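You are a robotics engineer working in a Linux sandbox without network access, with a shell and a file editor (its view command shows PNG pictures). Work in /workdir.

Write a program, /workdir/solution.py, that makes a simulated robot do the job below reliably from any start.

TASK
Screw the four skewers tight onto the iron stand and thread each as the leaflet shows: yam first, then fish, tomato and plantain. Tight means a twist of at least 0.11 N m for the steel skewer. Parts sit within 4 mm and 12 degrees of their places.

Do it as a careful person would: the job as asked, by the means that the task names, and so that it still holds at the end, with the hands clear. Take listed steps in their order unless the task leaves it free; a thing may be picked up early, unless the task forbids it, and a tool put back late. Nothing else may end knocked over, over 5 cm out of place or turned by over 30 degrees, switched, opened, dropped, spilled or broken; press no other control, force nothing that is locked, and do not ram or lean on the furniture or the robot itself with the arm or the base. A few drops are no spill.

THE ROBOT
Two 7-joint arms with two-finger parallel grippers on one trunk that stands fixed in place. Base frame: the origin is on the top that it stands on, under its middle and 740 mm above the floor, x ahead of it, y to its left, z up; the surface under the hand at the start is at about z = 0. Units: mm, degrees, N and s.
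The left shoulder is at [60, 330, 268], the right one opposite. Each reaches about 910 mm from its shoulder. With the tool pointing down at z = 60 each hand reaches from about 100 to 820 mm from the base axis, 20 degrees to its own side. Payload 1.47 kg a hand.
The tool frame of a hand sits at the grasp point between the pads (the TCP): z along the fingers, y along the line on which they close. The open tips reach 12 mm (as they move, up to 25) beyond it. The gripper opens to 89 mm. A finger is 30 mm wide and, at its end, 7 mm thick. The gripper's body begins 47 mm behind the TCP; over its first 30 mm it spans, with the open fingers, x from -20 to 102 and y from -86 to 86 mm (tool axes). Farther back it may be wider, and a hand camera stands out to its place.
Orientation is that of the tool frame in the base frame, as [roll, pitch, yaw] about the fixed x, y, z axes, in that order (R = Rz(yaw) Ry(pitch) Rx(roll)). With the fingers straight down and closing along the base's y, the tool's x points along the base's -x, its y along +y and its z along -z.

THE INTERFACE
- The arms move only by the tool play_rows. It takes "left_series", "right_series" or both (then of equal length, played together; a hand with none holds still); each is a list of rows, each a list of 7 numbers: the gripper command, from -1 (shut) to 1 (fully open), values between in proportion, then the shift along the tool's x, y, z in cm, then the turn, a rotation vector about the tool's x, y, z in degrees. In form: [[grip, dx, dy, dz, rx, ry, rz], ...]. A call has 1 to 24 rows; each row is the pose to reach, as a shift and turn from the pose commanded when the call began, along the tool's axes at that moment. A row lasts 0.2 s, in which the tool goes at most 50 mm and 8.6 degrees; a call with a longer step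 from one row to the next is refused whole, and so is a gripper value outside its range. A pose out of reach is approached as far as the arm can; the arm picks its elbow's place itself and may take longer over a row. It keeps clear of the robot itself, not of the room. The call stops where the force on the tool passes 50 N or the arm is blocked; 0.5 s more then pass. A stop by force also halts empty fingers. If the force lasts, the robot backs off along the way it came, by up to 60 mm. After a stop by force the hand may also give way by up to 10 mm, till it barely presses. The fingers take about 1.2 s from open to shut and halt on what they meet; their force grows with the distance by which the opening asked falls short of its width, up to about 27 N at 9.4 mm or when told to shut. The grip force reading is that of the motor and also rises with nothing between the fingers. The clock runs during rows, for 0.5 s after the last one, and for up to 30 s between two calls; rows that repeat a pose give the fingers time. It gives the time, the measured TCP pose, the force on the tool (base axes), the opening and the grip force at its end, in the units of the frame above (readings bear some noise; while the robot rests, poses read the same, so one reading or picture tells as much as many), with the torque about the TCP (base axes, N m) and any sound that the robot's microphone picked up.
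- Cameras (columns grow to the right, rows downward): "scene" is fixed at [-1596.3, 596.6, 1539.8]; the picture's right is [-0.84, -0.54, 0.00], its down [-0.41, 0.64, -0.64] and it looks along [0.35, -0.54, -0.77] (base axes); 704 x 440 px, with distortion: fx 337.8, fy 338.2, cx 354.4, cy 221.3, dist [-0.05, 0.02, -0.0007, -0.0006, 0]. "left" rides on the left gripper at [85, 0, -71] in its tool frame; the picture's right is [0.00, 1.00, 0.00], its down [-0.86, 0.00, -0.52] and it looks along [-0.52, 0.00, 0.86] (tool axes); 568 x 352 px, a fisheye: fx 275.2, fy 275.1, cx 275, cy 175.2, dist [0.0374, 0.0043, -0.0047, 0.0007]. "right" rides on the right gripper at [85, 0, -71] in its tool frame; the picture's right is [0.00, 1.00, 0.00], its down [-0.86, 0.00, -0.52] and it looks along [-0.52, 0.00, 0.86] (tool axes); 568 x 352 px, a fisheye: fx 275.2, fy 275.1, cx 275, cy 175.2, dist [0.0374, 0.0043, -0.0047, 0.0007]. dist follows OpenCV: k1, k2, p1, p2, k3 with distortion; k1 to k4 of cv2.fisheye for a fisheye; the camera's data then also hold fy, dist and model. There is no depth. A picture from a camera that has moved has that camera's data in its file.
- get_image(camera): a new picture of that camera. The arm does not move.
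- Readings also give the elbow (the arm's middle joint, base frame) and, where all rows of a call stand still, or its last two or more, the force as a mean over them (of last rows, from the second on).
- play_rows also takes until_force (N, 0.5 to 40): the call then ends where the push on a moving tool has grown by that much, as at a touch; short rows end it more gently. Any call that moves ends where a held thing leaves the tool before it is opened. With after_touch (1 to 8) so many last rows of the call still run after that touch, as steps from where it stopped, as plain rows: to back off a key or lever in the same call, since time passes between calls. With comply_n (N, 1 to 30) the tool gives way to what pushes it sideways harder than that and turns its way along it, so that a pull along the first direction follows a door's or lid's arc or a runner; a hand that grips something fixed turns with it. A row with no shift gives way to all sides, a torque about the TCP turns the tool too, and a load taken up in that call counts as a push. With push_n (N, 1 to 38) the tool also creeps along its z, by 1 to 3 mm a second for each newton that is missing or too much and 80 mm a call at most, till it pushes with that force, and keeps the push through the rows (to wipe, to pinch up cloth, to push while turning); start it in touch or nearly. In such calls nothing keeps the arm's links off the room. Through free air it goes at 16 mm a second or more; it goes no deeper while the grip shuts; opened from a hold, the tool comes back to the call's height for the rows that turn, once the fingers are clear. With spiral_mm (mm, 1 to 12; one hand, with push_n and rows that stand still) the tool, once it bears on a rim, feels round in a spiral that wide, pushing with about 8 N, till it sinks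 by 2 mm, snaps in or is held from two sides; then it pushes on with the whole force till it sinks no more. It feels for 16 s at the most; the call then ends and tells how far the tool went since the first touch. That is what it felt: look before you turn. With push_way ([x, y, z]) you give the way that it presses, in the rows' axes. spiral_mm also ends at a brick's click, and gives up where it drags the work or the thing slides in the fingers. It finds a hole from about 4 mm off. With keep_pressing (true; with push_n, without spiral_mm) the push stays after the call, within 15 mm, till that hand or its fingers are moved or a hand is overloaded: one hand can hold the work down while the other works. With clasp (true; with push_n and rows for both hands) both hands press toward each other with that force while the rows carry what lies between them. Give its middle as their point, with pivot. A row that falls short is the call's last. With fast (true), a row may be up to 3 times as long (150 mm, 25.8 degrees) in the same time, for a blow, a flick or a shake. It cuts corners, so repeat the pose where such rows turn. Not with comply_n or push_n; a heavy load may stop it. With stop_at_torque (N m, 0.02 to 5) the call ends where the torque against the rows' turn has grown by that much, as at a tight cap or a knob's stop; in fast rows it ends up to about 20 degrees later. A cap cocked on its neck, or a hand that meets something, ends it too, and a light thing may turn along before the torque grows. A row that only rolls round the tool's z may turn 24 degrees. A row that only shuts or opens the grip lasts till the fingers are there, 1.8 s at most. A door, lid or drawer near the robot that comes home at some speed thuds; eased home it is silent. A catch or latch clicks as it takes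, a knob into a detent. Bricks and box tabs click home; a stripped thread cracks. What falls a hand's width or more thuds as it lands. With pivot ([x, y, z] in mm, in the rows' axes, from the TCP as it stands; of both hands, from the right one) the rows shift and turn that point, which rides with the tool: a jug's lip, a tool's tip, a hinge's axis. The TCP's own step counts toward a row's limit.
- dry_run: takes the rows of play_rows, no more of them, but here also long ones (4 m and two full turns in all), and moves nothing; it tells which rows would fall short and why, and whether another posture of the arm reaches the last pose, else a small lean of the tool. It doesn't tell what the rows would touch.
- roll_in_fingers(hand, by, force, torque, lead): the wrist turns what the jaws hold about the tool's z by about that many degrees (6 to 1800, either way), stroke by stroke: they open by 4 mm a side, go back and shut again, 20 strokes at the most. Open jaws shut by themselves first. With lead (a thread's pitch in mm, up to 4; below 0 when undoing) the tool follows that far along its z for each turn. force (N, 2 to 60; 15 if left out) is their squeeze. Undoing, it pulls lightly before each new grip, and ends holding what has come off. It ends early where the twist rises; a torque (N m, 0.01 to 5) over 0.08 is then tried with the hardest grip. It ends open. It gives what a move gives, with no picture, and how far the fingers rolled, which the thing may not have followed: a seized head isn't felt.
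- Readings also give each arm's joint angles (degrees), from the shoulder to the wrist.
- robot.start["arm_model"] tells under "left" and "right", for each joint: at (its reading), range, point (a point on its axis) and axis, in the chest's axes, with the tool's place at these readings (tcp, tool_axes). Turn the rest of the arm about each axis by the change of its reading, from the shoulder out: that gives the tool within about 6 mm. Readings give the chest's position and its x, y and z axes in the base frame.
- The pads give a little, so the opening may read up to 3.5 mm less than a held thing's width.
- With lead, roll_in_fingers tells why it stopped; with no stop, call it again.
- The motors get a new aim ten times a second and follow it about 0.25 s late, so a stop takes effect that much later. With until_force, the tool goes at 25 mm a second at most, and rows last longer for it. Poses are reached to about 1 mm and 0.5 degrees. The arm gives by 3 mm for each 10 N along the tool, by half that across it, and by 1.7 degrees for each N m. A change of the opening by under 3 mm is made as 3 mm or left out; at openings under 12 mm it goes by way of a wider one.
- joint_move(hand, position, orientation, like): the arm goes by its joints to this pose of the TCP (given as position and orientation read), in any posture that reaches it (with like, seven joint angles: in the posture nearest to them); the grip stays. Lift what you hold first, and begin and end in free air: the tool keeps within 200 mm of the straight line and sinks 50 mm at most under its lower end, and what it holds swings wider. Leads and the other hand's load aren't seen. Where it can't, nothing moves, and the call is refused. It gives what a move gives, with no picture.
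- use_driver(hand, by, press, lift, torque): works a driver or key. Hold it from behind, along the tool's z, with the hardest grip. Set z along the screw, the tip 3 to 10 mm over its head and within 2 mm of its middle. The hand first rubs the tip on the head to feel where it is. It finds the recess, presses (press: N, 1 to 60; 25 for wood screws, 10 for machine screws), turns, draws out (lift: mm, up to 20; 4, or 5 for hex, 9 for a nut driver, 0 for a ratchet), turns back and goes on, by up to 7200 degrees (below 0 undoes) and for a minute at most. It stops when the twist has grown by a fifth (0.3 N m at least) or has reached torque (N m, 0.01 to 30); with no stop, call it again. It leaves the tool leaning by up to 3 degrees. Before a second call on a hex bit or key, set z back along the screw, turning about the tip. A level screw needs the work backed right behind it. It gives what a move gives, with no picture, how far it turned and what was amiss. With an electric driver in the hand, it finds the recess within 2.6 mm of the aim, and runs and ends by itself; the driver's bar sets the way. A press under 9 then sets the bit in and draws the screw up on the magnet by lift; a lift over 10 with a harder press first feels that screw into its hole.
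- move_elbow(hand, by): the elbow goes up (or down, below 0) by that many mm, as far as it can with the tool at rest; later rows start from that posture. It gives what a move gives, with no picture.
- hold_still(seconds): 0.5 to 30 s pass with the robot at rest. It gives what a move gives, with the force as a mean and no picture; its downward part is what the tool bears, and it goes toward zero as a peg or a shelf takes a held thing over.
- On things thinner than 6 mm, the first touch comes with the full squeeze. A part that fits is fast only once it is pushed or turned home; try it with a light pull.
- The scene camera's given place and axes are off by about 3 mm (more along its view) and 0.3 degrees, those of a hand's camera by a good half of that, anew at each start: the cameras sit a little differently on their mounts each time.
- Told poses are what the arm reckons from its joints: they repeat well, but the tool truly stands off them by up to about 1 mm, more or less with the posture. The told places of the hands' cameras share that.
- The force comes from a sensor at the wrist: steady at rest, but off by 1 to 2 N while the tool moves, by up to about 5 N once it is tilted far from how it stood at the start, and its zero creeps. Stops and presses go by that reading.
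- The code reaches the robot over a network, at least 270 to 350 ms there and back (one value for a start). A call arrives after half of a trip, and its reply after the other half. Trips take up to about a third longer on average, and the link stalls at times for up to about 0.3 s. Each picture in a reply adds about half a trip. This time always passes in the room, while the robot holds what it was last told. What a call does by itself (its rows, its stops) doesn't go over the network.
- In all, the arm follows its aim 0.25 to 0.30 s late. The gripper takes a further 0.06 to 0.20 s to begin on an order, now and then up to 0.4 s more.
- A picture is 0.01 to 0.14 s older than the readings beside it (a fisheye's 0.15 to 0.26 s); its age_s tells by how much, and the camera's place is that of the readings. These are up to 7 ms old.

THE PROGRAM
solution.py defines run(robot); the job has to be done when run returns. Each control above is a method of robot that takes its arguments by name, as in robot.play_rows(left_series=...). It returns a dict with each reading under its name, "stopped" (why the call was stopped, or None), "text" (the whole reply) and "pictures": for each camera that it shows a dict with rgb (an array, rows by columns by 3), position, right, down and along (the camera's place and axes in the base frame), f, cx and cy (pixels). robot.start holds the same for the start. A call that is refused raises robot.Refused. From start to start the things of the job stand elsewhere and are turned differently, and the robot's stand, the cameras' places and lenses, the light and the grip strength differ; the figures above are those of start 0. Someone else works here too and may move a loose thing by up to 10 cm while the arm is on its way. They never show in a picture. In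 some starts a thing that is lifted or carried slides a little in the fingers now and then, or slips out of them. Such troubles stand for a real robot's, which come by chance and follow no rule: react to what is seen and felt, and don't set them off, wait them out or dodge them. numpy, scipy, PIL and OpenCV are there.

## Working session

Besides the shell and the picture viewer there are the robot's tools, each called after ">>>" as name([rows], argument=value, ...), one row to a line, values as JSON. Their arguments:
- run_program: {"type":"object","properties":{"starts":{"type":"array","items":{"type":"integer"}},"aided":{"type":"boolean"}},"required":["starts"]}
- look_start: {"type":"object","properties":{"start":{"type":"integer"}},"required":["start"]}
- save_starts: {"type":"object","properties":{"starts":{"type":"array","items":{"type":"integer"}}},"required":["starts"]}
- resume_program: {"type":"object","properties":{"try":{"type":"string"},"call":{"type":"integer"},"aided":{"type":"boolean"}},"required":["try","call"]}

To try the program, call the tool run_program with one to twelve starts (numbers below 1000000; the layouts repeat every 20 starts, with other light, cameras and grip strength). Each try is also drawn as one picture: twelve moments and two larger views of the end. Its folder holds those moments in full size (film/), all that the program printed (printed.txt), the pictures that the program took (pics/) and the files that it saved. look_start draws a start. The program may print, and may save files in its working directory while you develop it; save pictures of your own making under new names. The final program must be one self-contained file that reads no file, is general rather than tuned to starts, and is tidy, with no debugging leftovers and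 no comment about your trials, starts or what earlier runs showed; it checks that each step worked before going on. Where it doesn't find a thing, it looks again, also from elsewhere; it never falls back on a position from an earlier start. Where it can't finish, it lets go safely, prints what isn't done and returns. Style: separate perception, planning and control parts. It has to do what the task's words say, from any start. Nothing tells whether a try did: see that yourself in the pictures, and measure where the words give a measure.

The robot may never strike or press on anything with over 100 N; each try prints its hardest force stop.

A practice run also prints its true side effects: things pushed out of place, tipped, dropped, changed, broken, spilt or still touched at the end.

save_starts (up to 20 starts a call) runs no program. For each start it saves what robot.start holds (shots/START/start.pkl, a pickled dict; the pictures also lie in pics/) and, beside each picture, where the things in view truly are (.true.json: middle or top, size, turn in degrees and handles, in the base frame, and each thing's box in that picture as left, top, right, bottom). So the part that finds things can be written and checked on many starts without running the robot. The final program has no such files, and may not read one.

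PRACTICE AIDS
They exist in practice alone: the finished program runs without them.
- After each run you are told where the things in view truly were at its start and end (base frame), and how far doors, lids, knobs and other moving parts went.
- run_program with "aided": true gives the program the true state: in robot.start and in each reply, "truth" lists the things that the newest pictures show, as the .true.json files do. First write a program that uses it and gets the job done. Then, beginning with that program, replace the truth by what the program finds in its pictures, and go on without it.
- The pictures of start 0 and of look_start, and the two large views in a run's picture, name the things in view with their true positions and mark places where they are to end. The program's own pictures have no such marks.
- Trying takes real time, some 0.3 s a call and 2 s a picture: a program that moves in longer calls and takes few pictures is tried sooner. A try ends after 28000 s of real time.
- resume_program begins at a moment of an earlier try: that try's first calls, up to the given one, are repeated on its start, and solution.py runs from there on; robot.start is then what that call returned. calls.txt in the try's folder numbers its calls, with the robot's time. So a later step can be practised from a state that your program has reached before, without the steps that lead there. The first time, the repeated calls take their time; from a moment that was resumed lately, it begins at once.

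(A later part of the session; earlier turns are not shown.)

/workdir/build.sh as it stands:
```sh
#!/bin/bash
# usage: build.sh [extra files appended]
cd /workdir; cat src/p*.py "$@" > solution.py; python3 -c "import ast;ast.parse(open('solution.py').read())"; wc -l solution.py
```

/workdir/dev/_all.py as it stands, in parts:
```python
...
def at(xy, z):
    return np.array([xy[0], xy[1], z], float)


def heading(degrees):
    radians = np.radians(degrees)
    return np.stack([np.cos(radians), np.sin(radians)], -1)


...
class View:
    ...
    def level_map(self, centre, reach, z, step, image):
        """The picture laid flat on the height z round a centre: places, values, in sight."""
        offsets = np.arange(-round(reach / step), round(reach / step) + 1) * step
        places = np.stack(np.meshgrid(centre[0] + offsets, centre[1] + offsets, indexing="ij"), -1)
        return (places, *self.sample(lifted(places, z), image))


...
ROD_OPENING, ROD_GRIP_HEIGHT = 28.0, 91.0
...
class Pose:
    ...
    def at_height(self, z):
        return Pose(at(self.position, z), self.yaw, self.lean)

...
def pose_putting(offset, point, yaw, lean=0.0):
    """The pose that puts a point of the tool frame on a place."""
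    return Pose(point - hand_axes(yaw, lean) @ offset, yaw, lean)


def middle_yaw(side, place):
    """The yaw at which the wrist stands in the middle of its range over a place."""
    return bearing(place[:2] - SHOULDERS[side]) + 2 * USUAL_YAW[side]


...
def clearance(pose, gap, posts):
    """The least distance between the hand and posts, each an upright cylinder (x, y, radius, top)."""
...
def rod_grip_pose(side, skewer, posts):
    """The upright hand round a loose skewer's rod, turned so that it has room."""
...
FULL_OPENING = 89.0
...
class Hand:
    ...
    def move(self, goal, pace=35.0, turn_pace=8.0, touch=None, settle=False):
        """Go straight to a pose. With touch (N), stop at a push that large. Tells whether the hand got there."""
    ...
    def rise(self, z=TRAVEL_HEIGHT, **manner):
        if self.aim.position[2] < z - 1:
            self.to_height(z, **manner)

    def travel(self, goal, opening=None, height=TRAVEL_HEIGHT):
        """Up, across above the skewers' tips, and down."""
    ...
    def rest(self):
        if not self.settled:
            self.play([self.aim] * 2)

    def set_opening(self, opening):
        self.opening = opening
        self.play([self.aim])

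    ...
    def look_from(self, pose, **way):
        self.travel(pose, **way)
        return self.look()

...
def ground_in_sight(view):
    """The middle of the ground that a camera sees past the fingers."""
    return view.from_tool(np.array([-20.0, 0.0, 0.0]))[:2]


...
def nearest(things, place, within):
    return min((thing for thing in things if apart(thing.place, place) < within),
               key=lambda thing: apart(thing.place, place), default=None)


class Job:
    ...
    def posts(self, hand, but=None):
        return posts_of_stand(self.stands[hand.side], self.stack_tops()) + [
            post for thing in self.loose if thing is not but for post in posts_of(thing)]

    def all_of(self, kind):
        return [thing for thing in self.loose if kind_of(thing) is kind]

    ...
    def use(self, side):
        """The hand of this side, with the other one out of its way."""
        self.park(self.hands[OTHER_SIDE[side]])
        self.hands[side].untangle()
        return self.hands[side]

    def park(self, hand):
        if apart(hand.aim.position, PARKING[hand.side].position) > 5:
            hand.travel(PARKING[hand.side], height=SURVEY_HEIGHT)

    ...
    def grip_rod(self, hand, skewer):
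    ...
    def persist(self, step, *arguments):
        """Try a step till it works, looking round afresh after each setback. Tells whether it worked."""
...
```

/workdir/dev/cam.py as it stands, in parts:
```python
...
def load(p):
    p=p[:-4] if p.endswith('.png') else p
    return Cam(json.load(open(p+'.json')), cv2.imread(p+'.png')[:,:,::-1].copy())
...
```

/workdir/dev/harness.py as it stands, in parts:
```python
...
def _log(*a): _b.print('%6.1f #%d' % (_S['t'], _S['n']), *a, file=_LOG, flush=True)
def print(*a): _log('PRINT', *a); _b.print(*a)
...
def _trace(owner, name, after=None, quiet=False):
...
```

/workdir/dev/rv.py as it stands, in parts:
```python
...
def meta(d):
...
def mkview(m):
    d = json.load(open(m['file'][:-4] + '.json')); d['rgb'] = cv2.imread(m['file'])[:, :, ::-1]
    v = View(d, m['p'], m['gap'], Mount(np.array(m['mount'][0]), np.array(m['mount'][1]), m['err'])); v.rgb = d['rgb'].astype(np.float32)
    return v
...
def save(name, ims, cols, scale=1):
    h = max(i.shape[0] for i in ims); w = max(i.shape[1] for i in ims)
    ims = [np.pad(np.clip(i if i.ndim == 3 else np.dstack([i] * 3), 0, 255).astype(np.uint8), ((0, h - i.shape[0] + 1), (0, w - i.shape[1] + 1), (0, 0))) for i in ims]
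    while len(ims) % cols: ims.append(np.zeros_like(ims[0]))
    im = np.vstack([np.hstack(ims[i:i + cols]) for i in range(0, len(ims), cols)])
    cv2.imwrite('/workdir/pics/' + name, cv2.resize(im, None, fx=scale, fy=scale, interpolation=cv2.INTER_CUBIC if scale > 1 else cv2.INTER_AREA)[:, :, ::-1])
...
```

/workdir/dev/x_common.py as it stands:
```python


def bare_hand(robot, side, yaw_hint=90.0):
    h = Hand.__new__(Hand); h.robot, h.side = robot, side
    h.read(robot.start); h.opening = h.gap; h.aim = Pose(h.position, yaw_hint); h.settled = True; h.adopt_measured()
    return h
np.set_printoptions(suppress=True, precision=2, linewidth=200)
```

View /workdir/pics/a.png

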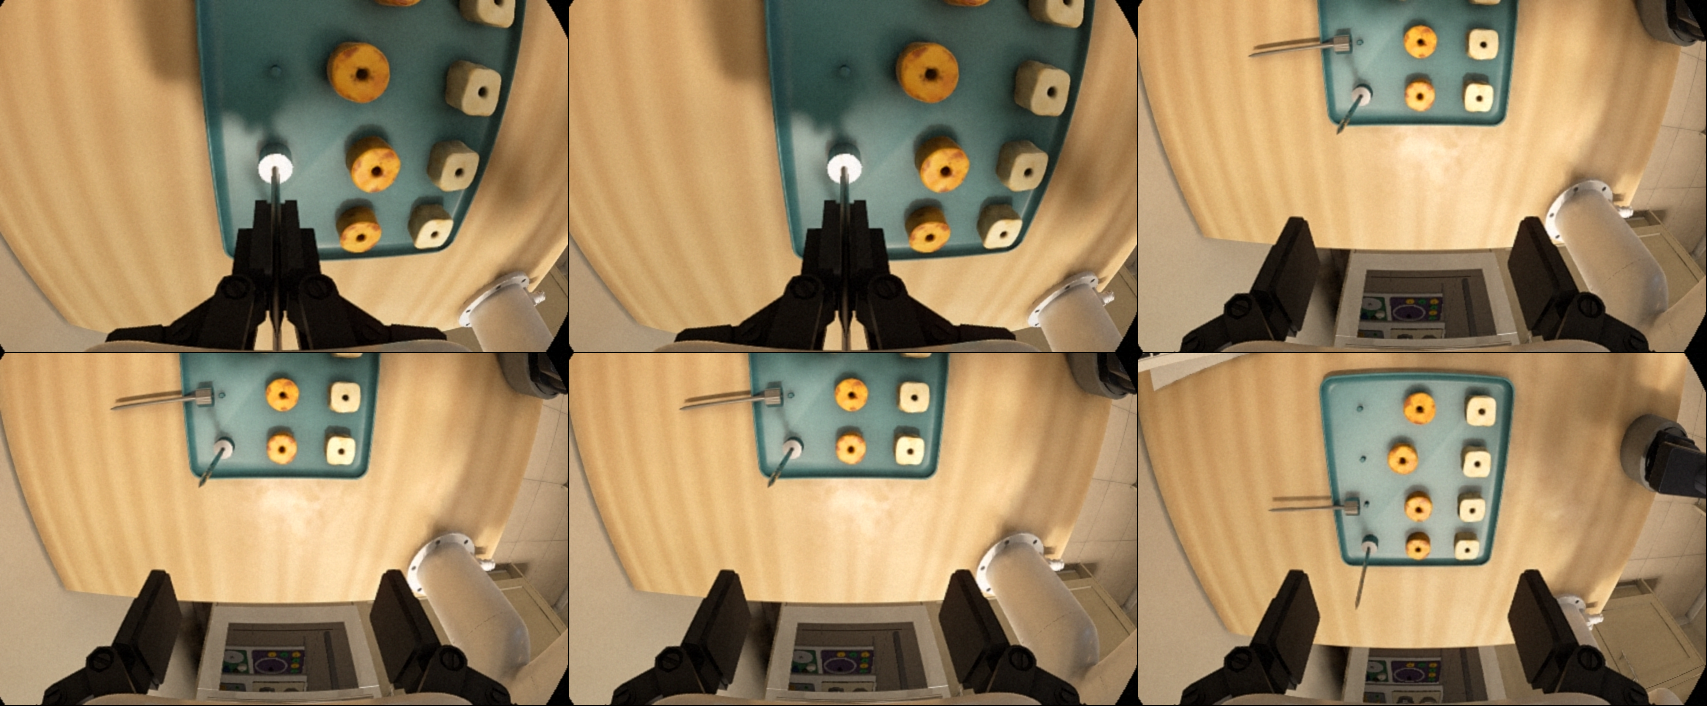

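```bash
cd /workdir && grep -l "left the tool\|slipped" runs/*/printed.txt; for f in $(grep -l "left the tool" runs/*/log.txt); do echo $f; grep -B1 "STOP" $f | cut -c1-200; done; python3 - <<'EOF'
import pickle,glob,numpy as np
s=pickle.load(open(sorted(glob.glob('/workdir/shots/*/start.pkl'))[0],'rb'))
m=s['arm_model']['left']
print(m.keys() if isinstance(m,dict) else type(m))
for k,v in m.items(): print(k,v)
EOF
cat dev/kin.py | head -50
```

```text
runs/006_start0/printed.txt
runs/019_start420/printed.txt
runs/019_start427/printed.txt
runs/025_start462/printed.txt
runs/014_start200/log.txt
  gap 4.9 []
STOPPED stopped in row 12 (left hand): the force on the tool changed by as much as was asked; the commanded pose now lies on the row's line, as far along as the tool got
--
  gap 4.9 []
STOPPED stopped in row 13 (left hand): the force on the tool changed by as much as was asked; the commanded pose now lies on the row's line, as far along as the tool got
--
MOVED yam [209.  86.   0.] {'name': 'yam chunk', 'centre': [233.0, 68.0, 15.0], 'size': [31.0, 31.0, 22.0], 'yaw': -91.0, 'tilt': 0, 'foot_top_z': [4.0, 26.0]}
STOPPED stopped in row 5 (left hand): the force on the tool changed by as much as was asked; the commanded pose now lies on the row's line, as far along as the tool got
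STOPPED stopped in row 3 (left hand): the held thing left the tool; the commanded pose is now the measured one
--
CARRY yam 2.5 ok [([0.0, 0.0, 16.0], 0, 3.5), ([0.0, -1.0, 16.0], 0, 3.0), ([-0.0, 0.0, 16.0], 0, 3.8), ([-1.0, -0.0, 16.0], 0, 3.3), ([-1.0, -0.0, 16.0], 0, 3.4)]
STOPPED stopped in row 4 (left hand): the force on the tool passed its limit at 50 N (the readings are from after the stop); the commanded pose is now the measured one
--
   EXTRA ['stops so far: 1, the hardest at 50 N']
STOPPED stopped in row 4 (left hand): the force on the tool passed its limit at 50 N (the readings are from after the stop); the commanded pose is now the measured one
--
   EXTRA ['stops so far: 2, the hardest at 50 N']
STOPPED stopped in row 4 (left hand): the force on the tool changed by as much as was asked; the commanded pose now lies on the row's line, as far along as the tool got
runs/014_start201/log.txt
  gap 4.8 []
STOPPED stopped in row 13 (left hand): the force on the tool changed by as much as was asked; the commanded pose now lies on the row's line, as far along as the tool got
--
  gap 4.8 []
STOPPED stopped in row 13 (left hand): the force on the tool changed by as much as was asked; the commanded pose now lies on the row's line, as far along as the tool got
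--
CARRY yam 2.5 ok [([0.0, 1.0, 16.0], 0, 3.9), ([-0.0, -0.0, 15.0], 0, 4.1), ([-0.0, -0.0, 16.0], 0, 3.7), ([-0.0, 0.0, 16.0], 0, 3.7), ([-1.0, 1.0, 16.0], 0, 3.5)]
STOPPED stopped in row 4 (left hand): the force on the tool passed its limit at 50 N (the readings are from after the stop); the commanded pose is now the measured one
CARRY plantain 3.5 ok [([-0.0, -0.0, 17.0], 0, 3.8), ([-0.0, 0.0, 17.0], 0, 3.8), ([-0.0, 0.0, 17.0], 0, 4.0), ([-0.0, 0.0, 16.0], 0, 3.8), ([-0.0, 0.0, 21.0], 5, 5.2)]
STOPPED stopped in row 8 (left hand): the held thing left the tool; the commanded pose is now the measured one
--
   EXTRA ['stops so far: 1, the hardest at 50 N']
STOPPED stopped in row 4 (left hand): the force on the tool changed by as much as was asked; the commanded pose now lies on the row's line, as far along as the tool got
runs/014_start202/log.txt
  gap 4.8 []
STOPPED stopped in row 13 (left hand): the force on the tool changed by as much as was asked; the commanded pose now lies on the row's line, as far along as the tool got
--
  gap 4.8 []
STOPPED stopped in row 13 (left hand): the force on the tool changed by as much as was asked; the commanded pose now lies on the row's line, as far along as the tool got
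--
CARRY yam 6 ok [([-0.0, 1.0, 16.0], 0, 13.1), ([0.0, -0.0, 16.0], 0, 12.7), ([0.0, 1.0, 16.0], 0, 13.0), ([0.0, 1.0, 17.0], 0, 12.5), ([1.0, 0.0, 16.0], 0, 12.3)]
STOPPED stopped in row 4 (left hand): the held thing left the tool; the commanded pose is now the measured one
--
    [([347.0, 149.0, 14.0], -85.0, 0), ([322.0, 95.0, 14.0], -90.0, 0), ([340.0, 35.0, 14.0], 171.0, 0)] 343.7
STOPPED stopped in row 4 (left hand): the held thing left the tool; the commanded pose is now the measured one
runs/014_start204/log.txt
  gap 4.7 []
STOPPED stopped in row 13 (left hand): the force on the tool changed by as much as was asked; the commanded pose now lies on the row's line, as far along as the tool got
--
  gap 4.7 []
STOPPED stopped in row 13 (left hand): the force on the tool changed by as much as was asked; the commanded pose now lies on the row's line, as far along as the tool got
--
CARRY yam 6 ok [([1.0, 0.0, 17.0], 0, 15.5), ([1.0, 0.0, 16.0], 0, 15.5), ([1.0, 0.0, 17.0], 0, 15.1), ([0.0, -1.0, 17.0], 0, 15.2), ([1.0, 0.0, 17.0], 0, 15.2)]
STOPPED stopped in row 4 (left hand): the held thing left the tool; the commanded pose is now the measured one
--
CARRY fish 6 ok [([1.0, 1.0, 16.0], 0, 15.5), ([1.0, 1.0, 17.0], 0, 15.4), ([2.0, 0.0, 17.0], 0, 15.7), ([2.0, 0.0, 17.0], 0, 15.8), ([1.0, 1.0, 17.0], 0, 15.5)]
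STOPPED stopped in row 1 (right hand): the held thing left the tool; the commanded pose is now the measured one
runs/014_start205/log.txt
  gap 4.7 []
STOPPED stopped in row 11 (left hand): the force on the tool changed by as much as was asked; the commanded pose now lies on the row's line, as far along as the tool got
  try 0 0 [-0.1 -0.4 -0.1] foot [ 0.2 -0.2 24.7] dF [ 0.2  0.  -0.3] []
STOPPED stopped in row 11 (left hand): the force on the tool changed by as much as was asked; the commanded pose now lies on the row's line, as far along as the tool got
  try 1.5 0 [-0.4  0.4  1. ] foot [ 0.  -0.  24.6] dF [-0.6  0.1  0.3] []
STOPPED stopped in row 13 (left hand): the force on the tool changed by as much as was asked; the commanded pose now lies on the row's line, as far along as the tool got
--
  gap 4.7 []
STOPPED stopped in row 13 (left hand): the force on the tool changed by as much as was asked; the commanded pose now lies on the row's line, as far along as the tool got
--
CARRY plantain 6 ok [([-1.0, 0.0, 18.0], 0, 11.2), ([-0.0, 0.0, 18.0], 0, 10.9), ([-1.0, -0.0, 18.0], 0, 10.9), ([-1.0, 0.0, 18.0], 0, 10.2), ([-0.0, -0.0, 18.0], 1, 10.5)]
STOPPED stopped in row 4 (left hand): the force on the tool passed its limit at 50 N (the readings are from after the stop); the commanded pose is now the measured one
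CARRY plantain 2.5 ok [([1.0, -0.0, 17.0], 0, 3.4), ([1.0, -0.0, 18.0], 0, 3.3), ([1.0, -0.0, 17.0], 0, 3.8), ([0.0, -0.0, 17.0], 0, 3.8), ([0.0, -0.0, 28.0], 1, 3.1)]
STOPPED stopped in row 6 (left hand): the held thing left the tool; the commanded pose is now the measured one
runs/014_start206/log.txt
  gap 4.8 []
STOPPED stopped in row 13 (left hand): the force on the tool changed by as much as was asked; the commanded pose now lies on the row's line, as far along as the tool got
--
  gap 4.8 []
STOPPED stopped in row 13 (left hand): the force on the tool changed by as much as was asked; the commanded pose now lies on the row's line, as far along as the tool got
--
CARRY yam 6 ok [([0.0, -0.0, 16.0], 0, 14.8), ([-0.0, 0.0, 16.0], 0, 15.8), ([-0.0, 0.0, 15.0], 0, 15.4), ([-1.0, -0.0, 15.0], 0, 15.5), ([-0.0, -0.0, 15.0], 0, 14.8)]
STOPPED stopped in row 4 (left hand): the held thing left the tool; the commanded pose is now the measured one
CARRY plantain 2.5 ok [([0.0, -1.0, 17.0], 0, 3.0), ([-1.0, 0.0, 17.0], 0, 3.6), ([-0.0, -0.0, 17.0], 0, 3.6), ([0.0, -1.0, 17.0], 0, 3.6), ([6.0, -11.0, 36.0], 0, 0.1)]
STOPPED stopped in row 4 (left hand): the force on the tool passed its limit at 50 N (the readings are from after the stop); the commanded pose is now the measured one
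--
   EXTRA ['stops so far: 1, the hardest at 50 N']
STOPPED stopped in row 1 (right hand): the held thing left the tool; the commanded pose is now the measured one
runs/014_start207/log.txt
  gap 4.8 []
STOPPED stopped in row 13 (left hand): the force on the tool changed by as much as was asked; the commanded pose now lies on the row's line, as far along as the tool got
--
  gap 4.8 []
STOPPED stopped in row 13 (left hand): the force on the tool changed by as much as was asked; the commanded pose now lies on the row's line, as far along as the tool got
--
CARRY yam 6 ok [([-0.0, -0.0, 17.0], 0, 11.0), ([-0.0, 0.0, 17.0], 0, 10.9), ([0.0, -0.0, 17.0], 0, 10.7), ([-0.0, 0.0, 17.0], 0, 11.0), ([-0.0, -0.0, 17.0], 0, 10.4)]
STOPPED stopped in row 4 (left hand): the held thing left the tool; the commanded pose is now the measured one
--
    [([292.0, 146.0, 14.0], -87.0, 0), ([273.0, 94.0, 14.0], -90.0, 0), ([273.0, 36.0, 14.0], -90.0, 0)] 342.9
STOPPED stopped in row 4 (left hand): the held thing left the tool; the commanded pose is now the measured one
runs/014_start208/log.txt
  gap 4.8 []
STOPPED stopped in row 11 (left hand): the force on the tool changed by as much as was asked; the commanded pose now lies on the row's line, as far along as the tool got
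  try 0 0 [-0.5 -0.6  0.6] foot [-0.2 -0.2 24.2] dF [-0.3  0.  -0.2] []
STOPPED stopped in row 11 (left hand): the force on the tool changed by as much as was asked; the commanded pose now lies on the row's line, as far along as the tool got
  try 1.5 0 [0.5 0.2 0.3] foot [ 0.4  0.4 24.6] dF [-0.6 -0.3  0. ] []
STOPPED stopped in row 13 (left hand): the force on the tool changed by as much as was asked; the commanded pose now lies on the row's line, as far along as the tool got
--
  gap 4.8 []
STOPPED stopped in row 11 (left hand): the force on the tool changed by as much as was asked; the commanded pose now lies on the row's line, as far along as the tool got
  try 0 0 [ 0.4 -0.4  0.4] foot [ 0.3 -0.5 24.3] dF [-0.5  0.  -0.7] []
STOPPED stopped in row 11 (left hand): the force on the tool changed by as much as was asked; the commanded pose now lies on the row's line, as far along as the tool got
  try 1.5 0 [-0.2 -0.5  0. ] foot [ 0.5 -0.2 24.3] dF [-0.4  0.3  0.3] []
STOPPED stopped in row 13 (left hand): the force on the tool changed by as much as was asked; the commanded pose now lies on the row's line, as far along as the tool got
--
CARRY yam 3.5 ok [([-1.0, -0.0, 15.0], 0, 6.5), ([-0.0, -1.0, 15.0], 0, 7.1), ([-0.0, -0.0, 15.0], 0, 6.8), ([-0.0, 0.0, 15.0], 0, 6.7), ([-0.0, 0.0, 16.0], 0, 6.4)]
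STOPPED stopped in row 4 (left hand): the force on the tool passed its limit at 51 N (the readings are from after the stop); the commanded pose is now the measured one
--
   EXTRA ['stops so far: 1, the hardest at 51 N']
STOPPED stopped in row 4 (left hand): the held thing left the tool; the commanded pose is now the measured one
runs/014_start210/log.txt
  gap 4.8 []
STOPPED stopped in row 11 (left hand): the force on the tool changed by as much as was asked; the commanded pose now lies on the row's line, as far along as the tool got
  try 0 0 [0.3 0.2 0.3] foot [-1.1  0.3 23.5] dF [-0.1  0.2 -0.1] []
STOPPED stopped in row 11 (left hand): the force on the tool changed by as much as was asked; the commanded pose now lies on the row's line, as far along as the tool got
  try 1.5 0 [-0.  -0.1  0.3] foot [ 1.9 -0.6 25.8] dF [ 0.3 -0.1  1.3] []
STOPPED stopped in row 13 (left hand): the force on the tool changed by as much as was asked; the commanded pose now lies on the row's line, as far along as the tool got
--
  gap 4.8 []
STOPPED stopped in row 11 (left hand): the force on the tool changed by as much as was asked; the commanded pose now lies on the row's line, as far along as the tool got
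  try 0 0 [-0.2  0.4 -0.1] foot [-0.2 -0.1 24.8] dF [-0.1 -0.1 -0.2] []
STOPPED stopped in row 10 (left hand): the force on the tool changed by as much as was asked; the commanded pose now lies on the row's line, as far along as the tool got
  try 1.5 0 [0.3 0.2 0.2] foot [ 2.1 -0.3 25.8] dF [-0.1 -0.5  0.9] []
STOPPED stopped in row 13 (left hand): the force on the tool changed by as much as was asked; the commanded pose now lies on the row's line, as far along as the tool got
--
CARRY yam 6 ok [([0.0, -0.0, 16.0], 0, 16.7), ([0.0, -1.0, 16.0], 0, 16.9), ([-0.0, -0.0, 16.0], 0, 16.3), ([-1.0, -1.0, 16.0], 0, 16.5), ([-0.0, -0.0, 16.0], 0, 16.2)]
STOPPED stopped in row 3 (left hand): the force on the tool passed its limit at 50 N (the readings are from after the stop); the commanded pose is now the measured one
STOPPED stopped in row 2 (left hand): the force on the tool changed by as much as was asked; the commanded pose now lies on the row's line, as far along as the tool got
--
   EXTRA ['stops so far: 1, the hardest at 50 N']
STOPPED stopped in row 1 (right hand): the held thing left the tool; the commanded pose is now the measured one
runs/019_start420/log.txt
 199.5 #106 grip_rod (left, sk@[337.   86.7] q0.97) -> [-0.4  0.  90.7] pos [337.4  86.6  94.7] F [-0.1  0.1  0.1] gap 4.8 sq 26.2 q [ 61  -6 -20 148  -3  38 -46]
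 201.6 #107 STOP stopped in row 3 (left hand): the held thing left the tool; the commanded pose is now the measured one
runs/019_start427/log.txt
 950.4 #513 grip_piece (right, Grip(fish@[ 196.3 -356.2]/0 q1.65 -180 lean -24 open 43)) -> None pos [ 202.3 -356.4   35.8] F [0.7 0.1 0.5] gap 31.6 sq 3.0 q [ 10 -21 -20 172 -12  52   3]
 952.6 #515 STOP stopped in row 1 (right hand): the held thing left the tool; the commanded pose is now the measured one
runs/025_start462/log.txt
 346.2 #174 grip_rod (left, sk@[387.2  93.8] q0.92) -> [-0.7  0.  91.2] pos [387.5  93.6  95.2] F [-0.3  0.1  0.1] gap 4.8 sq 26.4 q [ 25   0  11 141   0  39 -54]
 348.3 #175 STOP stopped in row 3 (left hand): the held thing left the tool; the commanded pose is now the measured one
--
 387.7 #199 grip_rod (left, sk@[387.2  94.5] q0.91) -> [ 0.1 -0.  91.5] pos [387.4  94.6  95.5] F [-0.3  0.1  0.3] gap 4.8 sq 25.8 q [ 23   0  13 141   0  39 -54]
 390.0 #200 STOP stopped in row 3 (left hand): the held thing left the tool; the commanded pose is now the measured one
dict_keys(['at', 'range', 'point', 'axis', 'slides', 'tcp', 'tool_axes'])
at [37.98, -17.9, -15.5, 130.22, -5.14, 67.14, -154.84]
range [[-175.0, 175.0], [-116.0, 118.0], [-175.0, 175.0], [-3.0, 181.0], [-175.0, 175.0], [-95.0, 178.0], [-175.0, 175.0]]
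point [[60.0, 330.0, 0.0], [60.0, 330.0, 0.0], [-11.0, 385.4, 278.9], [35.6, 366.8, 294.4], [351.3, 226.0, 232.5], [351.3, 226.0, 232.5], [420.1, 193.7, 135.6]]
axis [[0.0, 0.0, -1.0], [0.6154, 0.7882, 0.0], [0.2422, -0.1891, -0.9516], [0.3925, 0.9161, -0.0821], [-0.8339, 0.3921, 0.3883], [0.4257, 0.9049, 0.0004], [-0.0003, -0.0003, 1.0]]
slides [False, False, False, False, False, False, False]
tcp [420.1, 193.8, -14.2]
tool_axes [[-1.0, 0.0005, -0.0003], [0.0005, 1.0, 0.0003], [0.0003, 0.0003, -1.0]]
from scipy.optimize import least_squares
class Kin:
    def __init__(s, start, side):
        m = start['arm_model'][side]
        s.at, s.pt, s.ax = np.array(m['at']), np.array(m['point']), np.array(m['axis'])
        s.ax = s.ax / np.linalg.norm(s.ax, axis=1)[:, None]
        s.rng = np.array(m['range']); s.tcp = np.array(m['tcp']); s.TR = np.array(m['tool_axes']).T
        s.cp = np.array(start['chest position']); s.cR = np.array(start['chest axes']).T
    def fk(s, q):
        R, t = np.eye(3), np.zeros(3); pts = []
        for i in range(7):
            pts.append(s.cp + s.cR @ (R @ s.pt[i] + t))
            Ri = Rot.from_rotvec(s.ax[i] * (q[i] - s.at[i]), degrees=True).as_matrix()
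            t = t + R @ (s.pt[i] - Ri @ s.pt[i]); R = R @ Ri
        return s.cp + s.cR @ (R @ s.tcp + t), s.cR @ R @ s.TR, pts
    def ik(s, p, R, j3=0):
        d = p - (s.cp + s.pt[0]); az = np.degrees(np.arctan2(d[1], d[0])) * s.ax[0][2]
        best = None
        for j7 in (-120, 0, 120):
            def res(x):
                q = np.insert(x, 2, j3); a, B, _ = s.fk(q)
                return np.concatenate([a - p, 3 * Rot.from_matrix(R.T @ B).as_rotvec(degrees=True)])
            r = least_squares(res, [az, 0, 115, 0, 65, j7], bounds=np.delete(s.rng, 2, 0).T)
            if best is None or r.cost < best.cost: best = r
        return np.insert(best.x, 2, j3), np.sqrt(2 * best.cost)
```

```bash
cd /workdir && cat > dev/x2.py <<'EOF'
def run(robot):
    h = bare_hand(robot, 'left'); h.opening = 0.0
    def show(r):
        print(r['t'], r['stopped'], r['left_position'], r['left_force'], r['left_finger_gap'], r['left_finger_force'], [l for l in r['text'].split('\n') if 'heard' in l or 'sound' in l])
    show(robot.start)
    for k in range(12):
        r = robot.play_rows(left_series=[[-1, 0, 0, -0.3 if k < 4 else -1.0, 0, 0, 0]]); show(r)
        if r['stopped']: print(r['text']); break
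    robot.get_image(camera='left')
EOF
./build.sh dev/x_common.py dev/x2.py; sed -n 170,177p runs/025_start462/calls.txt
```

```text
1448 solution.py
170 341.6 s play_rows
171 343.1 s play_rows
172 344.9 s play_rows
173 346.2 s play_rows
174 346.6 s get_image
175 348.3 s play_rows
176 349.4 s play_rows
177 350.5 s play_rows
```

>>> resume_program(try="025_start462", call=174)

```text
start 462: the program ran to its end; ended at 362 s after 13 calls; force stops 0; side effects: roast skewer1 is still touched; picture: runs/026_start462/film.png
truly, at the start (base frame, mm): iron skewer stand middle [306.0, -188.0, 13.0], turned -87.0 degrees; yam chunk middle [259.0, 152.0, 15.0], turned -90.0 degrees; fish chunk middle [246.0, -359.0, 15.0], turned -86.0 degrees; cherry tomato middle [251.0, -425.0, 17.0], turned -86.0 degrees; plantain chunk middle [323.0, 152.0, 14.0], turned -90.0 degrees; yam chunk middle [259.0, 94.0, 15.0], turned -90.0 degrees; fish chunk middle [304.0, -355.0, 15.0], turned -86.0 degrees; cherry tomato middle [309.0, -421.0, 17.0], turned -86.0 degrees; plantain chunk middle [323.0, 94.0, 14.0], turned -90.0 degrees; yam chunk middle [259.0, 36.0, 15.0], turned -90.0 degrees; fish chunk middle [362.0, -351.0, 15.0], turned -86.0 degrees; cherry tomato middle [367.0, -416.0, 17.0], turned -86.0 degrees; plantain chunk middle [341.0, 34.0, 14.0], turned 171.0 degrees; yam chunk middle [259.0, -22.0, 15.0], turned -90.0 degrees; fish chunk middle [420.0, -346.0, 15.0], turned -86.0 degrees; cherry tomato middle [425.0, -412.0, 17.0], turned -86.0 degrees
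truly, at the end (base frame, mm): iron skewer stand middle [306.0, -188.0, 13.0], turned -87.0 degrees; yam chunk middle [259.0, 152.0, 15.0], turned -90.0 degrees; fish chunk middle [246.0, -359.0, 15.0], turned -86.0 degrees; cherry tomato middle [251.0, -425.0, 17.0], turned -86.0 degrees; plantain chunk middle [323.0, 152.0, 14.0], turned -90.0 degrees; yam chunk middle [259.0, 94.0, 15.0], turned -90.0 degrees; fish chunk middle [304.0, -355.0, 15.0], turned -86.0 degrees; cherry tomato middle [309.0, -421.0, 17.0], turned -86.0 degrees; plantain chunk middle [323.0, 94.0, 14.0], turned -90.0 degrees; yam chunk middle [259.0, 36.0, 15.0], turned -90.0 degrees; fish chunk middle [362.0, -351.0, 15.0], turned -86.0 degrees; cherry tomato middle [367.0, -416.0, 17.0], turned -86.0 degrees; plantain chunk middle [341.0, 34.0, 14.0], turned 171.0 degrees; yam chunk middle [259.0, -22.0, 15.0], turned -90.0 degrees; fish chunk middle [420.0, -346.0, 15.0], turned -86.0 degrees; cherry tomato middle [425.0, -412.0, 17.0], turned -86.0 degrees
346.6 None [387.3, 93.8, 95.1] [-0.3, 0.3, 0.1] 4.8 26.2 []
347.9 None [387.4, 93.9, 98.5] [-0.3, 0.3, -0.1] 4.8 0.1 []
348.9 None [387.8, 93.7, 101.4] [-0.2, -0.2, -0.6] 4.8 26.0 []
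350.0 None [387.3, 93.8, 104.3] [-0.2, 0.0, -0.6] 4.8 26.0 []
351.1 None [387.6, 93.8, 107.0] [0.0, 0.1, -0.6] 4.8 25.9 []
352.4 None [387.5, 93.7, 117.4] [-0.1, 0.0, -0.4] 4.8 25.7 []
354.3 None [387.6, 94.1, 128.0] [-0.2, -0.9, 2.6] 4.8 26.1 []
356.2 None [387.2, 94.1, 137.5] [-0.2, 0.3, -0.5] 4.8 26.6 []
357.3 None [387.3, 94.7, 147.6] [0.0, 0.0, -0.3] 4.8 26.3 []
358.4 None [387.8, 94.3, 157.7] [-0.2, 0.1, -0.6] 4.8 26.1 []
359.4 None [387.1, 94.6, 167.6] [0.1, 0.2, -0.7] 4.8 26.1 []
360.5 None [388.0, 94.0, 177.8] [-0.3, 0.0, -0.7] 4.8 26.6 []
361.6 None [387.3, 94.6, 187.4] [-0.1, 0.0, -0.4] 4.8 25.7 []
```

```bash
cd /workdir/dev && cat > t19.py <<'EOF'
from rv import *
ims=[];seen=set()
for d in sorted(glob.glob('/workdir/runs/021_*')+glob.glob('/workdir/runs/025_*')):
    k=int(d[-3:])%20
    if k in seen or k==9: continue
    seen.add(k)
    sv=[m for m in meta(d) if m['tag'] in('survey_views',)][:5]
    acc=0;w=0
    for m in sv:
        v=mkview(m); v.clear=cv2.erode(v.clear,np.ones((3,3)))
        p,val,s=v.level_map((430,20),380,0.,2.5,v.rgb)
        ww=s*np.exp(-np.linalg.norm(p-ground_in_sight(v),axis=-1)/25)[...]
        acc=acc+val*ww[...,None]; w=w+ww
    im=np.ascontiguousarray((acc/(w[...,None]+1e-30))[::-1,::-1])
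    for x in range(200,800,100):
        for y in range(-300,400,100):
            cv2.circle(im,(int((400-y)/2.5),int((810-x)/2.5)),2 if (x,y)!=(500,100) else 4,(255,0,255),-1)
    ims.append(im)
save('a.png',ims[:15],5,1)
EOF
python3 t19.py
```

```text
(no output)
```

View /workdir/pics/a.png

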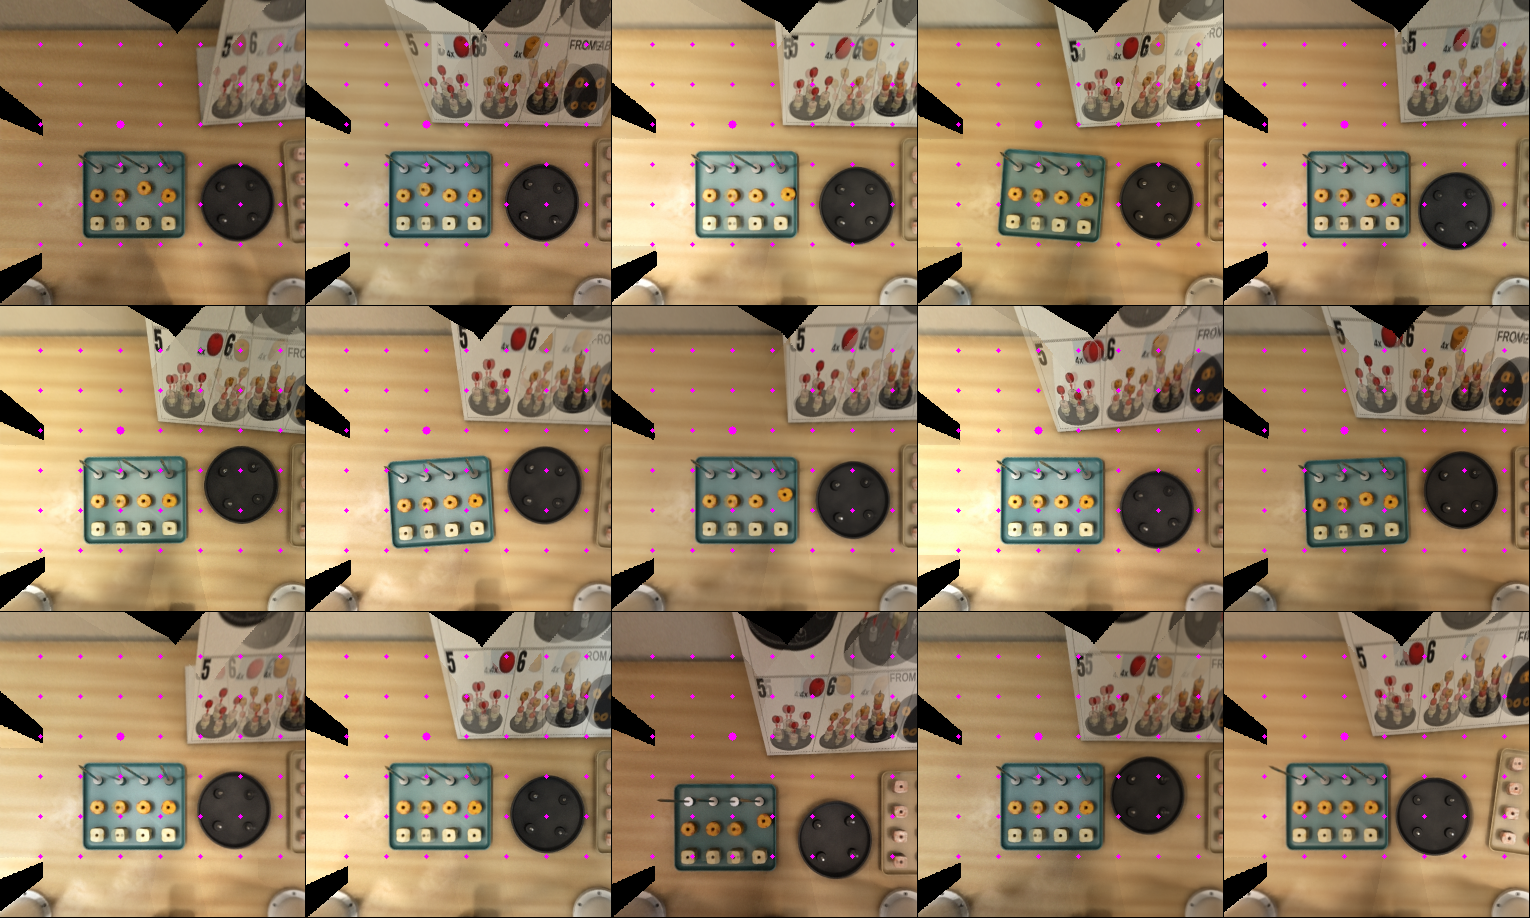

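```bash
cd /workdir && grep -m3 "confirm.*False" runs/025_start462/log.txt | cut -c1-120; cat > dev/x3.py <<'EOF'


# ---------------- practice only: topple some skewers first, to have cases for the recovery ----------------
def topple(job, count, rng):
    hand = job.use("left")
    for k in range(count):
        sk = nearest(job.all_of(Skewer), job.stands["left"].centre, np.inf)
        pose = rod_grip_pose("left", sk, job.posts(hand, but=sk))
        hand.travel(pose.at_height(175.0), opening=ROD_OPENING)
        foot = job.grip_rod(hand, sk); del job.taken_at["left"]
        place = sk.place + rng.uniform(8, 14) * heading(rng.uniform(0, 360))
        for _ in range(200):
            yaw = middle_yaw("left", place) + rng.uniform(-155, 155)
            goal = pose_putting(foot, at(place, 13.0), yaw, 30.0)
            if clearance(goal, 40.0, job.posts(hand)) > 8: break
        hand.rise(230.0, pace=15)
        hand.move(goal.at_height(230.0)); hand.move(goal, pace=20, settle=True)
        hand.set_opening(40.0); hand.rest(); hand.rise(230.0)
        hand.move(Pose(hand.aim.position, 90.0))
        _log("TOPPLED", place, yaw)
_trace(globals(), 'topple', quiet=True)
def _prelude(robot):
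    job = Job(robot); job.persist(job.first_look)
    rng = np.random.default_rng(int(abs(job.stands["left"].centre[0]) * 1000))
    topple(job, COUNT, rng)
    return job
EOF
cat > dev/x4.py <<'EOF'
COUNT = 4
def _run(robot):
    job = _prelude(robot)
    hand = job.use("left")
    for p, yaw in (((330,160),90),((330,30),90),((420,160),90),((420,30),90),((330,100),180)):
        _S['ctx'].append('fallen'); hand.look_from(Pose(at(p,240.),yaw),opening=FULL_OPENING); _S['ctx'].pop()
    job.park(hand)
EOF
./build.sh dev/harness.py dev/x3.py dev/x4.py
```

```text
 581.1 #302 confirm (left, sk@[405.6  95.3] q0.88) -> False 
 612.1 #322 confirm (left, sk@[405.5  95.2] q0.88) -> False 
 643.3 #342 confirm (left, sk@[406.   96.1] q0.87) -> False 
1528 solution.py
```

>>> run_program(starts=[480,482,483,485,493], aided=true)

```text
start 480: the program ran to its end; ended at 201 s after 105 calls; force stops 0; side effects: none; picture: runs/027_start480/film.png
truly, at the start (base frame, mm): iron skewer stand middle [247.0, -154.0, 13.0], turned -84.0 degrees; yam chunk middle [209.0, 202.0, 15.0], turned -90.0 degrees; fish chunk middle [198.0, -312.0, 15.0], turned -90.0 degrees; cherry tomato middle [198.0, -378.0, 17.0], turned -90.0 degrees; plantain chunk middle [273.0, 202.0, 14.0], turned -90.0 degrees; yam chunk middle [209.0, 144.0, 15.0], turned -90.0 degrees; fish chunk middle [256.0, -312.0, 15.0], turned -90.0 degrees; cherry tomato middle [256.0, -378.0, 17.0], turned -90.0 degrees; plantain chunk middle [273.0, 144.0, 14.0], turned -90.0 degrees; yam chunk middle [209.0, 86.0, 15.0], turned -90.0 degrees; fish chunk middle [314.0, -312.0, 15.0], turned -90.0 degrees; cherry tomato middle [314.0, -378.0, 17.0], turned -90.0 degrees; plantain chunk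 middle [273.0, 86.0, 14.0], turned -90.0 degrees; yam chunk middle [209.0, 28.0, 15.0], turned -90.0 degrees; fish chunk middle [372.0, -312.0, 15.0], turned -90.0 degrees; cherry tomato middle [372.0, -378.0, 17.0], turned -90.0 degrees
truly, at the end (base frame, mm): iron skewer stand middle [247.0, -154.0, 13.0], turned -84.0 degrees; yam chunk middle [210.0, 202.0, 15.0], turned -90.0 degrees; fish chunk middle [198.0, -312.0, 15.0], turned -90.0 degrees; cherry tomato middle [198.0, -378.0, 17.0], turned -90.0 degrees; plantain chunk middle [274.0, 202.0, 14.0], turned -90.0 degrees; yam chunk middle [210.0, 144.0, 15.0], turned -90.0 degrees; fish chunk middle [256.0, -312.0, 15.0], turned -90.0 degrees; cherry tomato middle [256.0, -378.0, 17.0], turned -90.0 degrees; plantain chunk middle [274.0, 144.0, 14.0], turned -90.0 degrees; yam chunk middle [210.0, 87.0, 15.0], turned -90.0 degrees; fish chunk middle [314.0, -312.0, 15.0], turned -90.0 degrees; cherry tomato middle [314.0, -378.0, 17.0], turned -90.0 degrees; plantain chunk middle [274.0, 86.0, 14.0], turned -90.0 degrees; yam chunk middle [209.0, 29.0, 15.0], turned -90.0 degrees; fish chunk middle [372.0, -312.0, 15.0], turned -90.0 degrees; cherry tomato middle [372.0, -378.0, 17.0], turned -90.0 degrees

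start 482: the program ran to its end; ended at 263 s after 134 calls; force stops 0; side effects: none; picture: runs/027_start482/film.png
truly, at the start (base frame, mm): iron skewer stand middle [306.0, -188.0, 13.0], turned -87.0 degrees; yam chunk middle [259.0, 152.0, 15.0], turned -90.0 degrees; fish chunk middle [246.0, -359.0, 15.0], turned -86.0 degrees; cherry tomato middle [251.0, -425.0, 17.0], turned -86.0 degrees; plantain chunk middle [323.0, 152.0, 14.0], turned -90.0 degrees; yam chunk middle [259.0, 94.0, 15.0], turned -90.0 degrees; fish chunk middle [304.0, -355.0, 15.0], turned -86.0 degrees; cherry tomato middle [309.0, -421.0, 17.0], turned -86.0 degrees; plantain chunk middle [323.0, 94.0, 14.0], turned -90.0 degrees; yam chunk middle [259.0, 36.0, 15.0], turned -90.0 degrees; fish chunk middle [362.0, -351.0, 15.0], turned -86.0 degrees; cherry tomato middle [367.0, -416.0, 17.0], turned -86.0 degrees; plantain chunk middle [341.0, 34.0, 14.0], turned 171.0 degrees; yam chunk middle [259.0, -22.0, 15.0], turned -90.0 degrees; fish chunk middle [420.0, -346.0, 15.0], turned -86.0 degrees; cherry tomato middle [425.0, -412.0, 17.0], turned -86.0 degrees
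truly, at the end (base frame, mm): iron skewer stand middle [306.0, -188.0, 13.0], turned -87.0 degrees; yam chunk middle [258.0, 152.0, 15.0], turned -90.0 degrees; fish chunk middle [246.0, -359.0, 15.0], turned -86.0 degrees; cherry tomato middle [251.0, -425.0, 17.0], turned -86.0 degrees; plantain chunk middle [322.0, 152.0, 14.0], turned -90.0 degrees; yam chunk middle [257.0, 94.0, 15.0], turned -90.0 degrees; fish chunk middle [304.0, -355.0, 15.0], turned -86.0 degrees; cherry tomato middle [309.0, -421.0, 17.0], turned -86.0 degrees; plantain chunk middle [322.0, 94.0, 14.0], turned -90.0 degrees; yam chunk middle [258.0, 36.0, 15.0], turned -90.0 degrees; fish chunk middle [362.0, -351.0, 15.0], turned -86.0 degrees; cherry tomato middle [367.0, -416.0, 17.0], turned -86.0 degrees; plantain chunk middle [340.0, 33.0, 14.0], turned 171.0 degrees; yam chunk middle [258.0, -22.0, 15.0], turned -90.0 degrees; fish chunk middle [420.0, -346.0, 15.0], turned -86.0 degrees; cherry tomato middle [425.0, -412.0, 17.0], turned -86.0 degrees

start 483: the program ran to its end; ended at 209 s after 105 calls; force stops 0; side effects: none; picture: runs/027_start483/film.png
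truly, at the start (base frame, mm): iron skewer stand middle [302.0, -120.0, 13.0], turned -91.0 degrees; yam chunk middle [259.0, 202.0, 15.0], turned -90.0 degrees; fish chunk middle [252.0, -303.0, 15.0], turned -98.0 degrees; cherry tomato middle [243.0, -368.0, 17.0], turned -98.0 degrees; plantain chunk middle [323.0, 202.0, 14.0], turned -90.0 degrees; yam chunk middle [259.0, 144.0, 15.0], turned -90.0 degrees; fish chunk middle [310.0, -311.0, 15.0], turned -98.0 degrees; cherry tomato middle [301.0, -376.0, 17.0], turned -98.0 degrees; plantain chunk middle [323.0, 144.0, 14.0], turned -90.0 degrees; yam chunk middle [259.0, 86.0, 15.0], turned -90.0 degrees; fish chunk middle [367.0, -319.0, 15.0], turned -98.0 degrees; cherry tomato middle [358.0, -384.0, 17.0], turned -98.0 degrees; plantain chunk middle [323.0, 86.0, 14.0], turned -90.0 degrees; yam chunk middle [259.0, 28.0, 15.0], turned -90.0 degrees; fish chunk middle [425.0, -327.0, 15.0], turned -98.0 degrees; cherry tomato middle [416.0, -392.0, 17.0], turned -98.0 degrees
truly, at the end (base frame, mm): iron skewer stand middle [302.0, -120.0, 13.0], turned -91.0 degrees; yam chunk middle [259.0, 202.0, 15.0], turned -90.0 degrees; fish chunk middle [252.0, -303.0, 15.0], turned -98.0 degrees; cherry tomato middle [243.0, -368.0, 17.0], turned -98.0 degrees; plantain chunk middle [323.0, 202.0, 14.0], turned -90.0 degrees; yam chunk middle [259.0, 144.0, 15.0], turned -90.0 degrees; fish chunk middle [310.0, -311.0, 15.0], turned -98.0 degrees; cherry tomato middle [301.0, -376.0, 17.0], turned -98.0 degrees; plantain chunk middle [323.0, 144.0, 14.0], turned -90.0 degrees; yam chunk middle [259.0, 86.0, 15.0], turned -90.0 degrees; fish chunk middle [367.0, -319.0, 15.0], turned -98.0 degrees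; cherry tomato middle [358.0, -384.0, 17.0], turned -98.0 degrees; plantain chunk middle [323.0, 86.0, 14.0], turned -90.0 degrees; yam chunk middle [258.0, 27.0, 15.0], turned -90.0 degrees; fish chunk middle [425.0, -327.0, 15.0], turned -98.0 degrees; cherry tomato middle [416.0, -392.0, 17.0], turned -98.0 degrees

start 485: the program ran to its end; ended at 257 s after 134 calls; force stops 0; side effects: none; picture: runs/027_start485/film.png
truly, at the start (base frame, mm): iron skewer stand middle [324.0, -194.0, 13.0], turned -81.0 degrees; yam chunk middle [257.0, 154.0, 15.0], turned -89.0 degrees; fish chunk middle [251.0, -360.0, 15.0], turned -98.0 degrees; cherry tomato middle [242.0, -426.0, 17.0], turned -98.0 degrees; plantain chunk middle [321.0, 155.0, 14.0], turned -89.0 degrees; yam chunk middle [258.0, 96.0, 15.0], turned -89.0 degrees; fish chunk middle [309.0, -368.0, 15.0], turned -98.0 degrees; cherry tomato middle [300.0, -434.0, 17.0], turned -98.0 degrees; plantain chunk middle [322.0, 97.0, 14.0], turned -89.0 degrees; yam chunk middle [260.0, 38.0, 15.0], turned -89.0 degrees; fish chunk middle [366.0, -376.0, 15.0], turned -98.0 degrees; cherry tomato middle [357.0, -442.0, 17.0], turned -98.0 degrees; plantain chunk middle [341.0, 40.0, 14.0], turned 29.0 degrees; yam chunk middle [261.0, -20.0, 15.0], turned -89.0 degrees; fish chunk middle [424.0, -384.0, 15.0], turned -98.0 degrees; cherry tomato middle [415.0, -450.0, 17.0], turned -98.0 degrees
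truly, at the end (base frame, mm): iron skewer stand middle [324.0, -194.0, 13.0], turned -81.0 degrees; yam chunk middle [255.0, 154.0, 15.0], turned -89.0 degrees; fish chunk middle [251.0, -360.0, 15.0], turned -98.0 degrees; cherry tomato middle [242.0, -426.0, 17.0], turned -98.0 degrees; plantain chunk middle [319.0, 155.0, 14.0], turned -89.0 degrees; yam chunk middle [256.0, 96.0, 15.0], turned -89.0 degrees; fish chunk middle [309.0, -368.0, 15.0], turned -98.0 degrees; cherry tomato middle [300.0, -434.0, 17.0], turned -98.0 degrees; plantain chunk middle [320.0, 97.0, 14.0], turned -89.0 degrees; yam chunk middle [257.0, 38.0, 15.0], turned -89.0 degrees; fish chunk middle [366.0, -376.0, 15.0], turned -98.0 degrees; cherry tomato middle [357.0, -442.0, 17.0], turned -98.0 degrees; plantain chunk middle [338.0, 40.0, 14.0], turned 29.0 degrees; yam chunk middle [259.0, -20.0, 15.0], turned -89.0 degrees; fish chunk middle [424.0, -384.0, 15.0], turned -98.0 degrees; cherry tomato middle [415.0, -450.0, 17.0], turned -98.0 degrees

start 493: the program ran to its end; ended at 211 s after 103 calls; force stops 0; side effects: none; picture: runs/027_start493/film.png
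truly, at the start (base frame, mm): iron skewer stand middle [363.0, -196.0, 13.0], turned 8.0 degrees; yam chunk middle [260.0, 150.0, 15.0], turned -89.0 degrees; fish chunk middle [251.0, -362.0, 15.0], turned -91.0 degrees; cherry tomato middle [250.0, -428.0, 17.0], turned -91.0 degrees; plantain chunk middle [324.0, 150.0, 14.0], turned -89.0 degrees; yam chunk middle [260.0, 92.0, 15.0], turned -89.0 degrees; fish chunk middle [309.0, -363.0, 15.0], turned -91.0 degrees; cherry tomato middle [308.0, -429.0, 17.0], turned -91.0 degrees; plantain chunk middle [324.0, 92.0, 14.0], turned -89.0 degrees; yam chunk middle [261.0, 34.0, 15.0], turned -89.0 degrees; fish chunk middle [367.0, -364.0, 15.0], turned -91.0 degrees; cherry tomato middle [366.0, -430.0, 17.0], turned -91.0 degrees; plantain chunk middle [325.0, 34.0, 14.0], turned -89.0 degrees; yam chunk middle [262.0, -24.0, 15.0], turned -89.0 degrees; fish chunk middle [425.0, -365.0, 15.0], turned -91.0 degrees; cherry tomato middle [424.0, -431.0, 17.0], turned -91.0 degrees
truly, at the end (base frame, mm): iron skewer stand middle [363.0, -196.0, 13.0], turned 8.0 degrees; yam chunk middle [258.0, 150.0, 15.0], turned -89.0 degrees; fish chunk middle [251.0, -362.0, 15.0], turned -91.0 degrees; cherry tomato middle [250.0, -428.0, 17.0], turned -91.0 degrees; plantain chunk middle [322.0, 151.0, 14.0], turned -89.0 degrees; yam chunk middle [259.0, 92.0, 15.0], turned -89.0 degrees; fish chunk middle [309.0, -363.0, 15.0], turned -91.0 degrees; cherry tomato middle [308.0, -429.0, 17.0], turned -91.0 degrees; plantain chunk middle [323.0, 93.0, 14.0], turned -89.0 degrees; yam chunk middle [260.0, 34.0, 15.0], turned -89.0 degrees; fish chunk middle [367.0, -364.0, 15.0], turned -91.0 degrees; cherry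 tomato middle [366.0, -430.0, 17.0], turned -91.0 degrees; plantain chunk middle [354.0, 29.0, 14.0], turned -96.0 degrees; yam chunk middle [260.0, -24.0, 15.0], turned -88.0 degrees; fish chunk middle [425.0, -365.0, 15.0], turned -91.0 degrees; cherry tomato middle [424.0, -431.0, 17.0], turned -91.0 degrees
```

```bash
cd /workdir/dev && grep -h "Setback\|Trace\|Error" ../runs/027_*/log.txt | cut -c1-150 | head; cat > t20.py <<'EOF'
from rv import *
ims=[]
for d in sorted(glob.glob('/workdir/runs/027_*')):
    M=[m for m in meta(d) if m['tag']=='fallen']
    for m in M[1:4:2]:
        ims.append(cv2.imread(m['file'])[:260,90:480,::-1])
save('a.png',ims,4,1.1)
EOF
python3 t20.py
```

```text
(no output)
```

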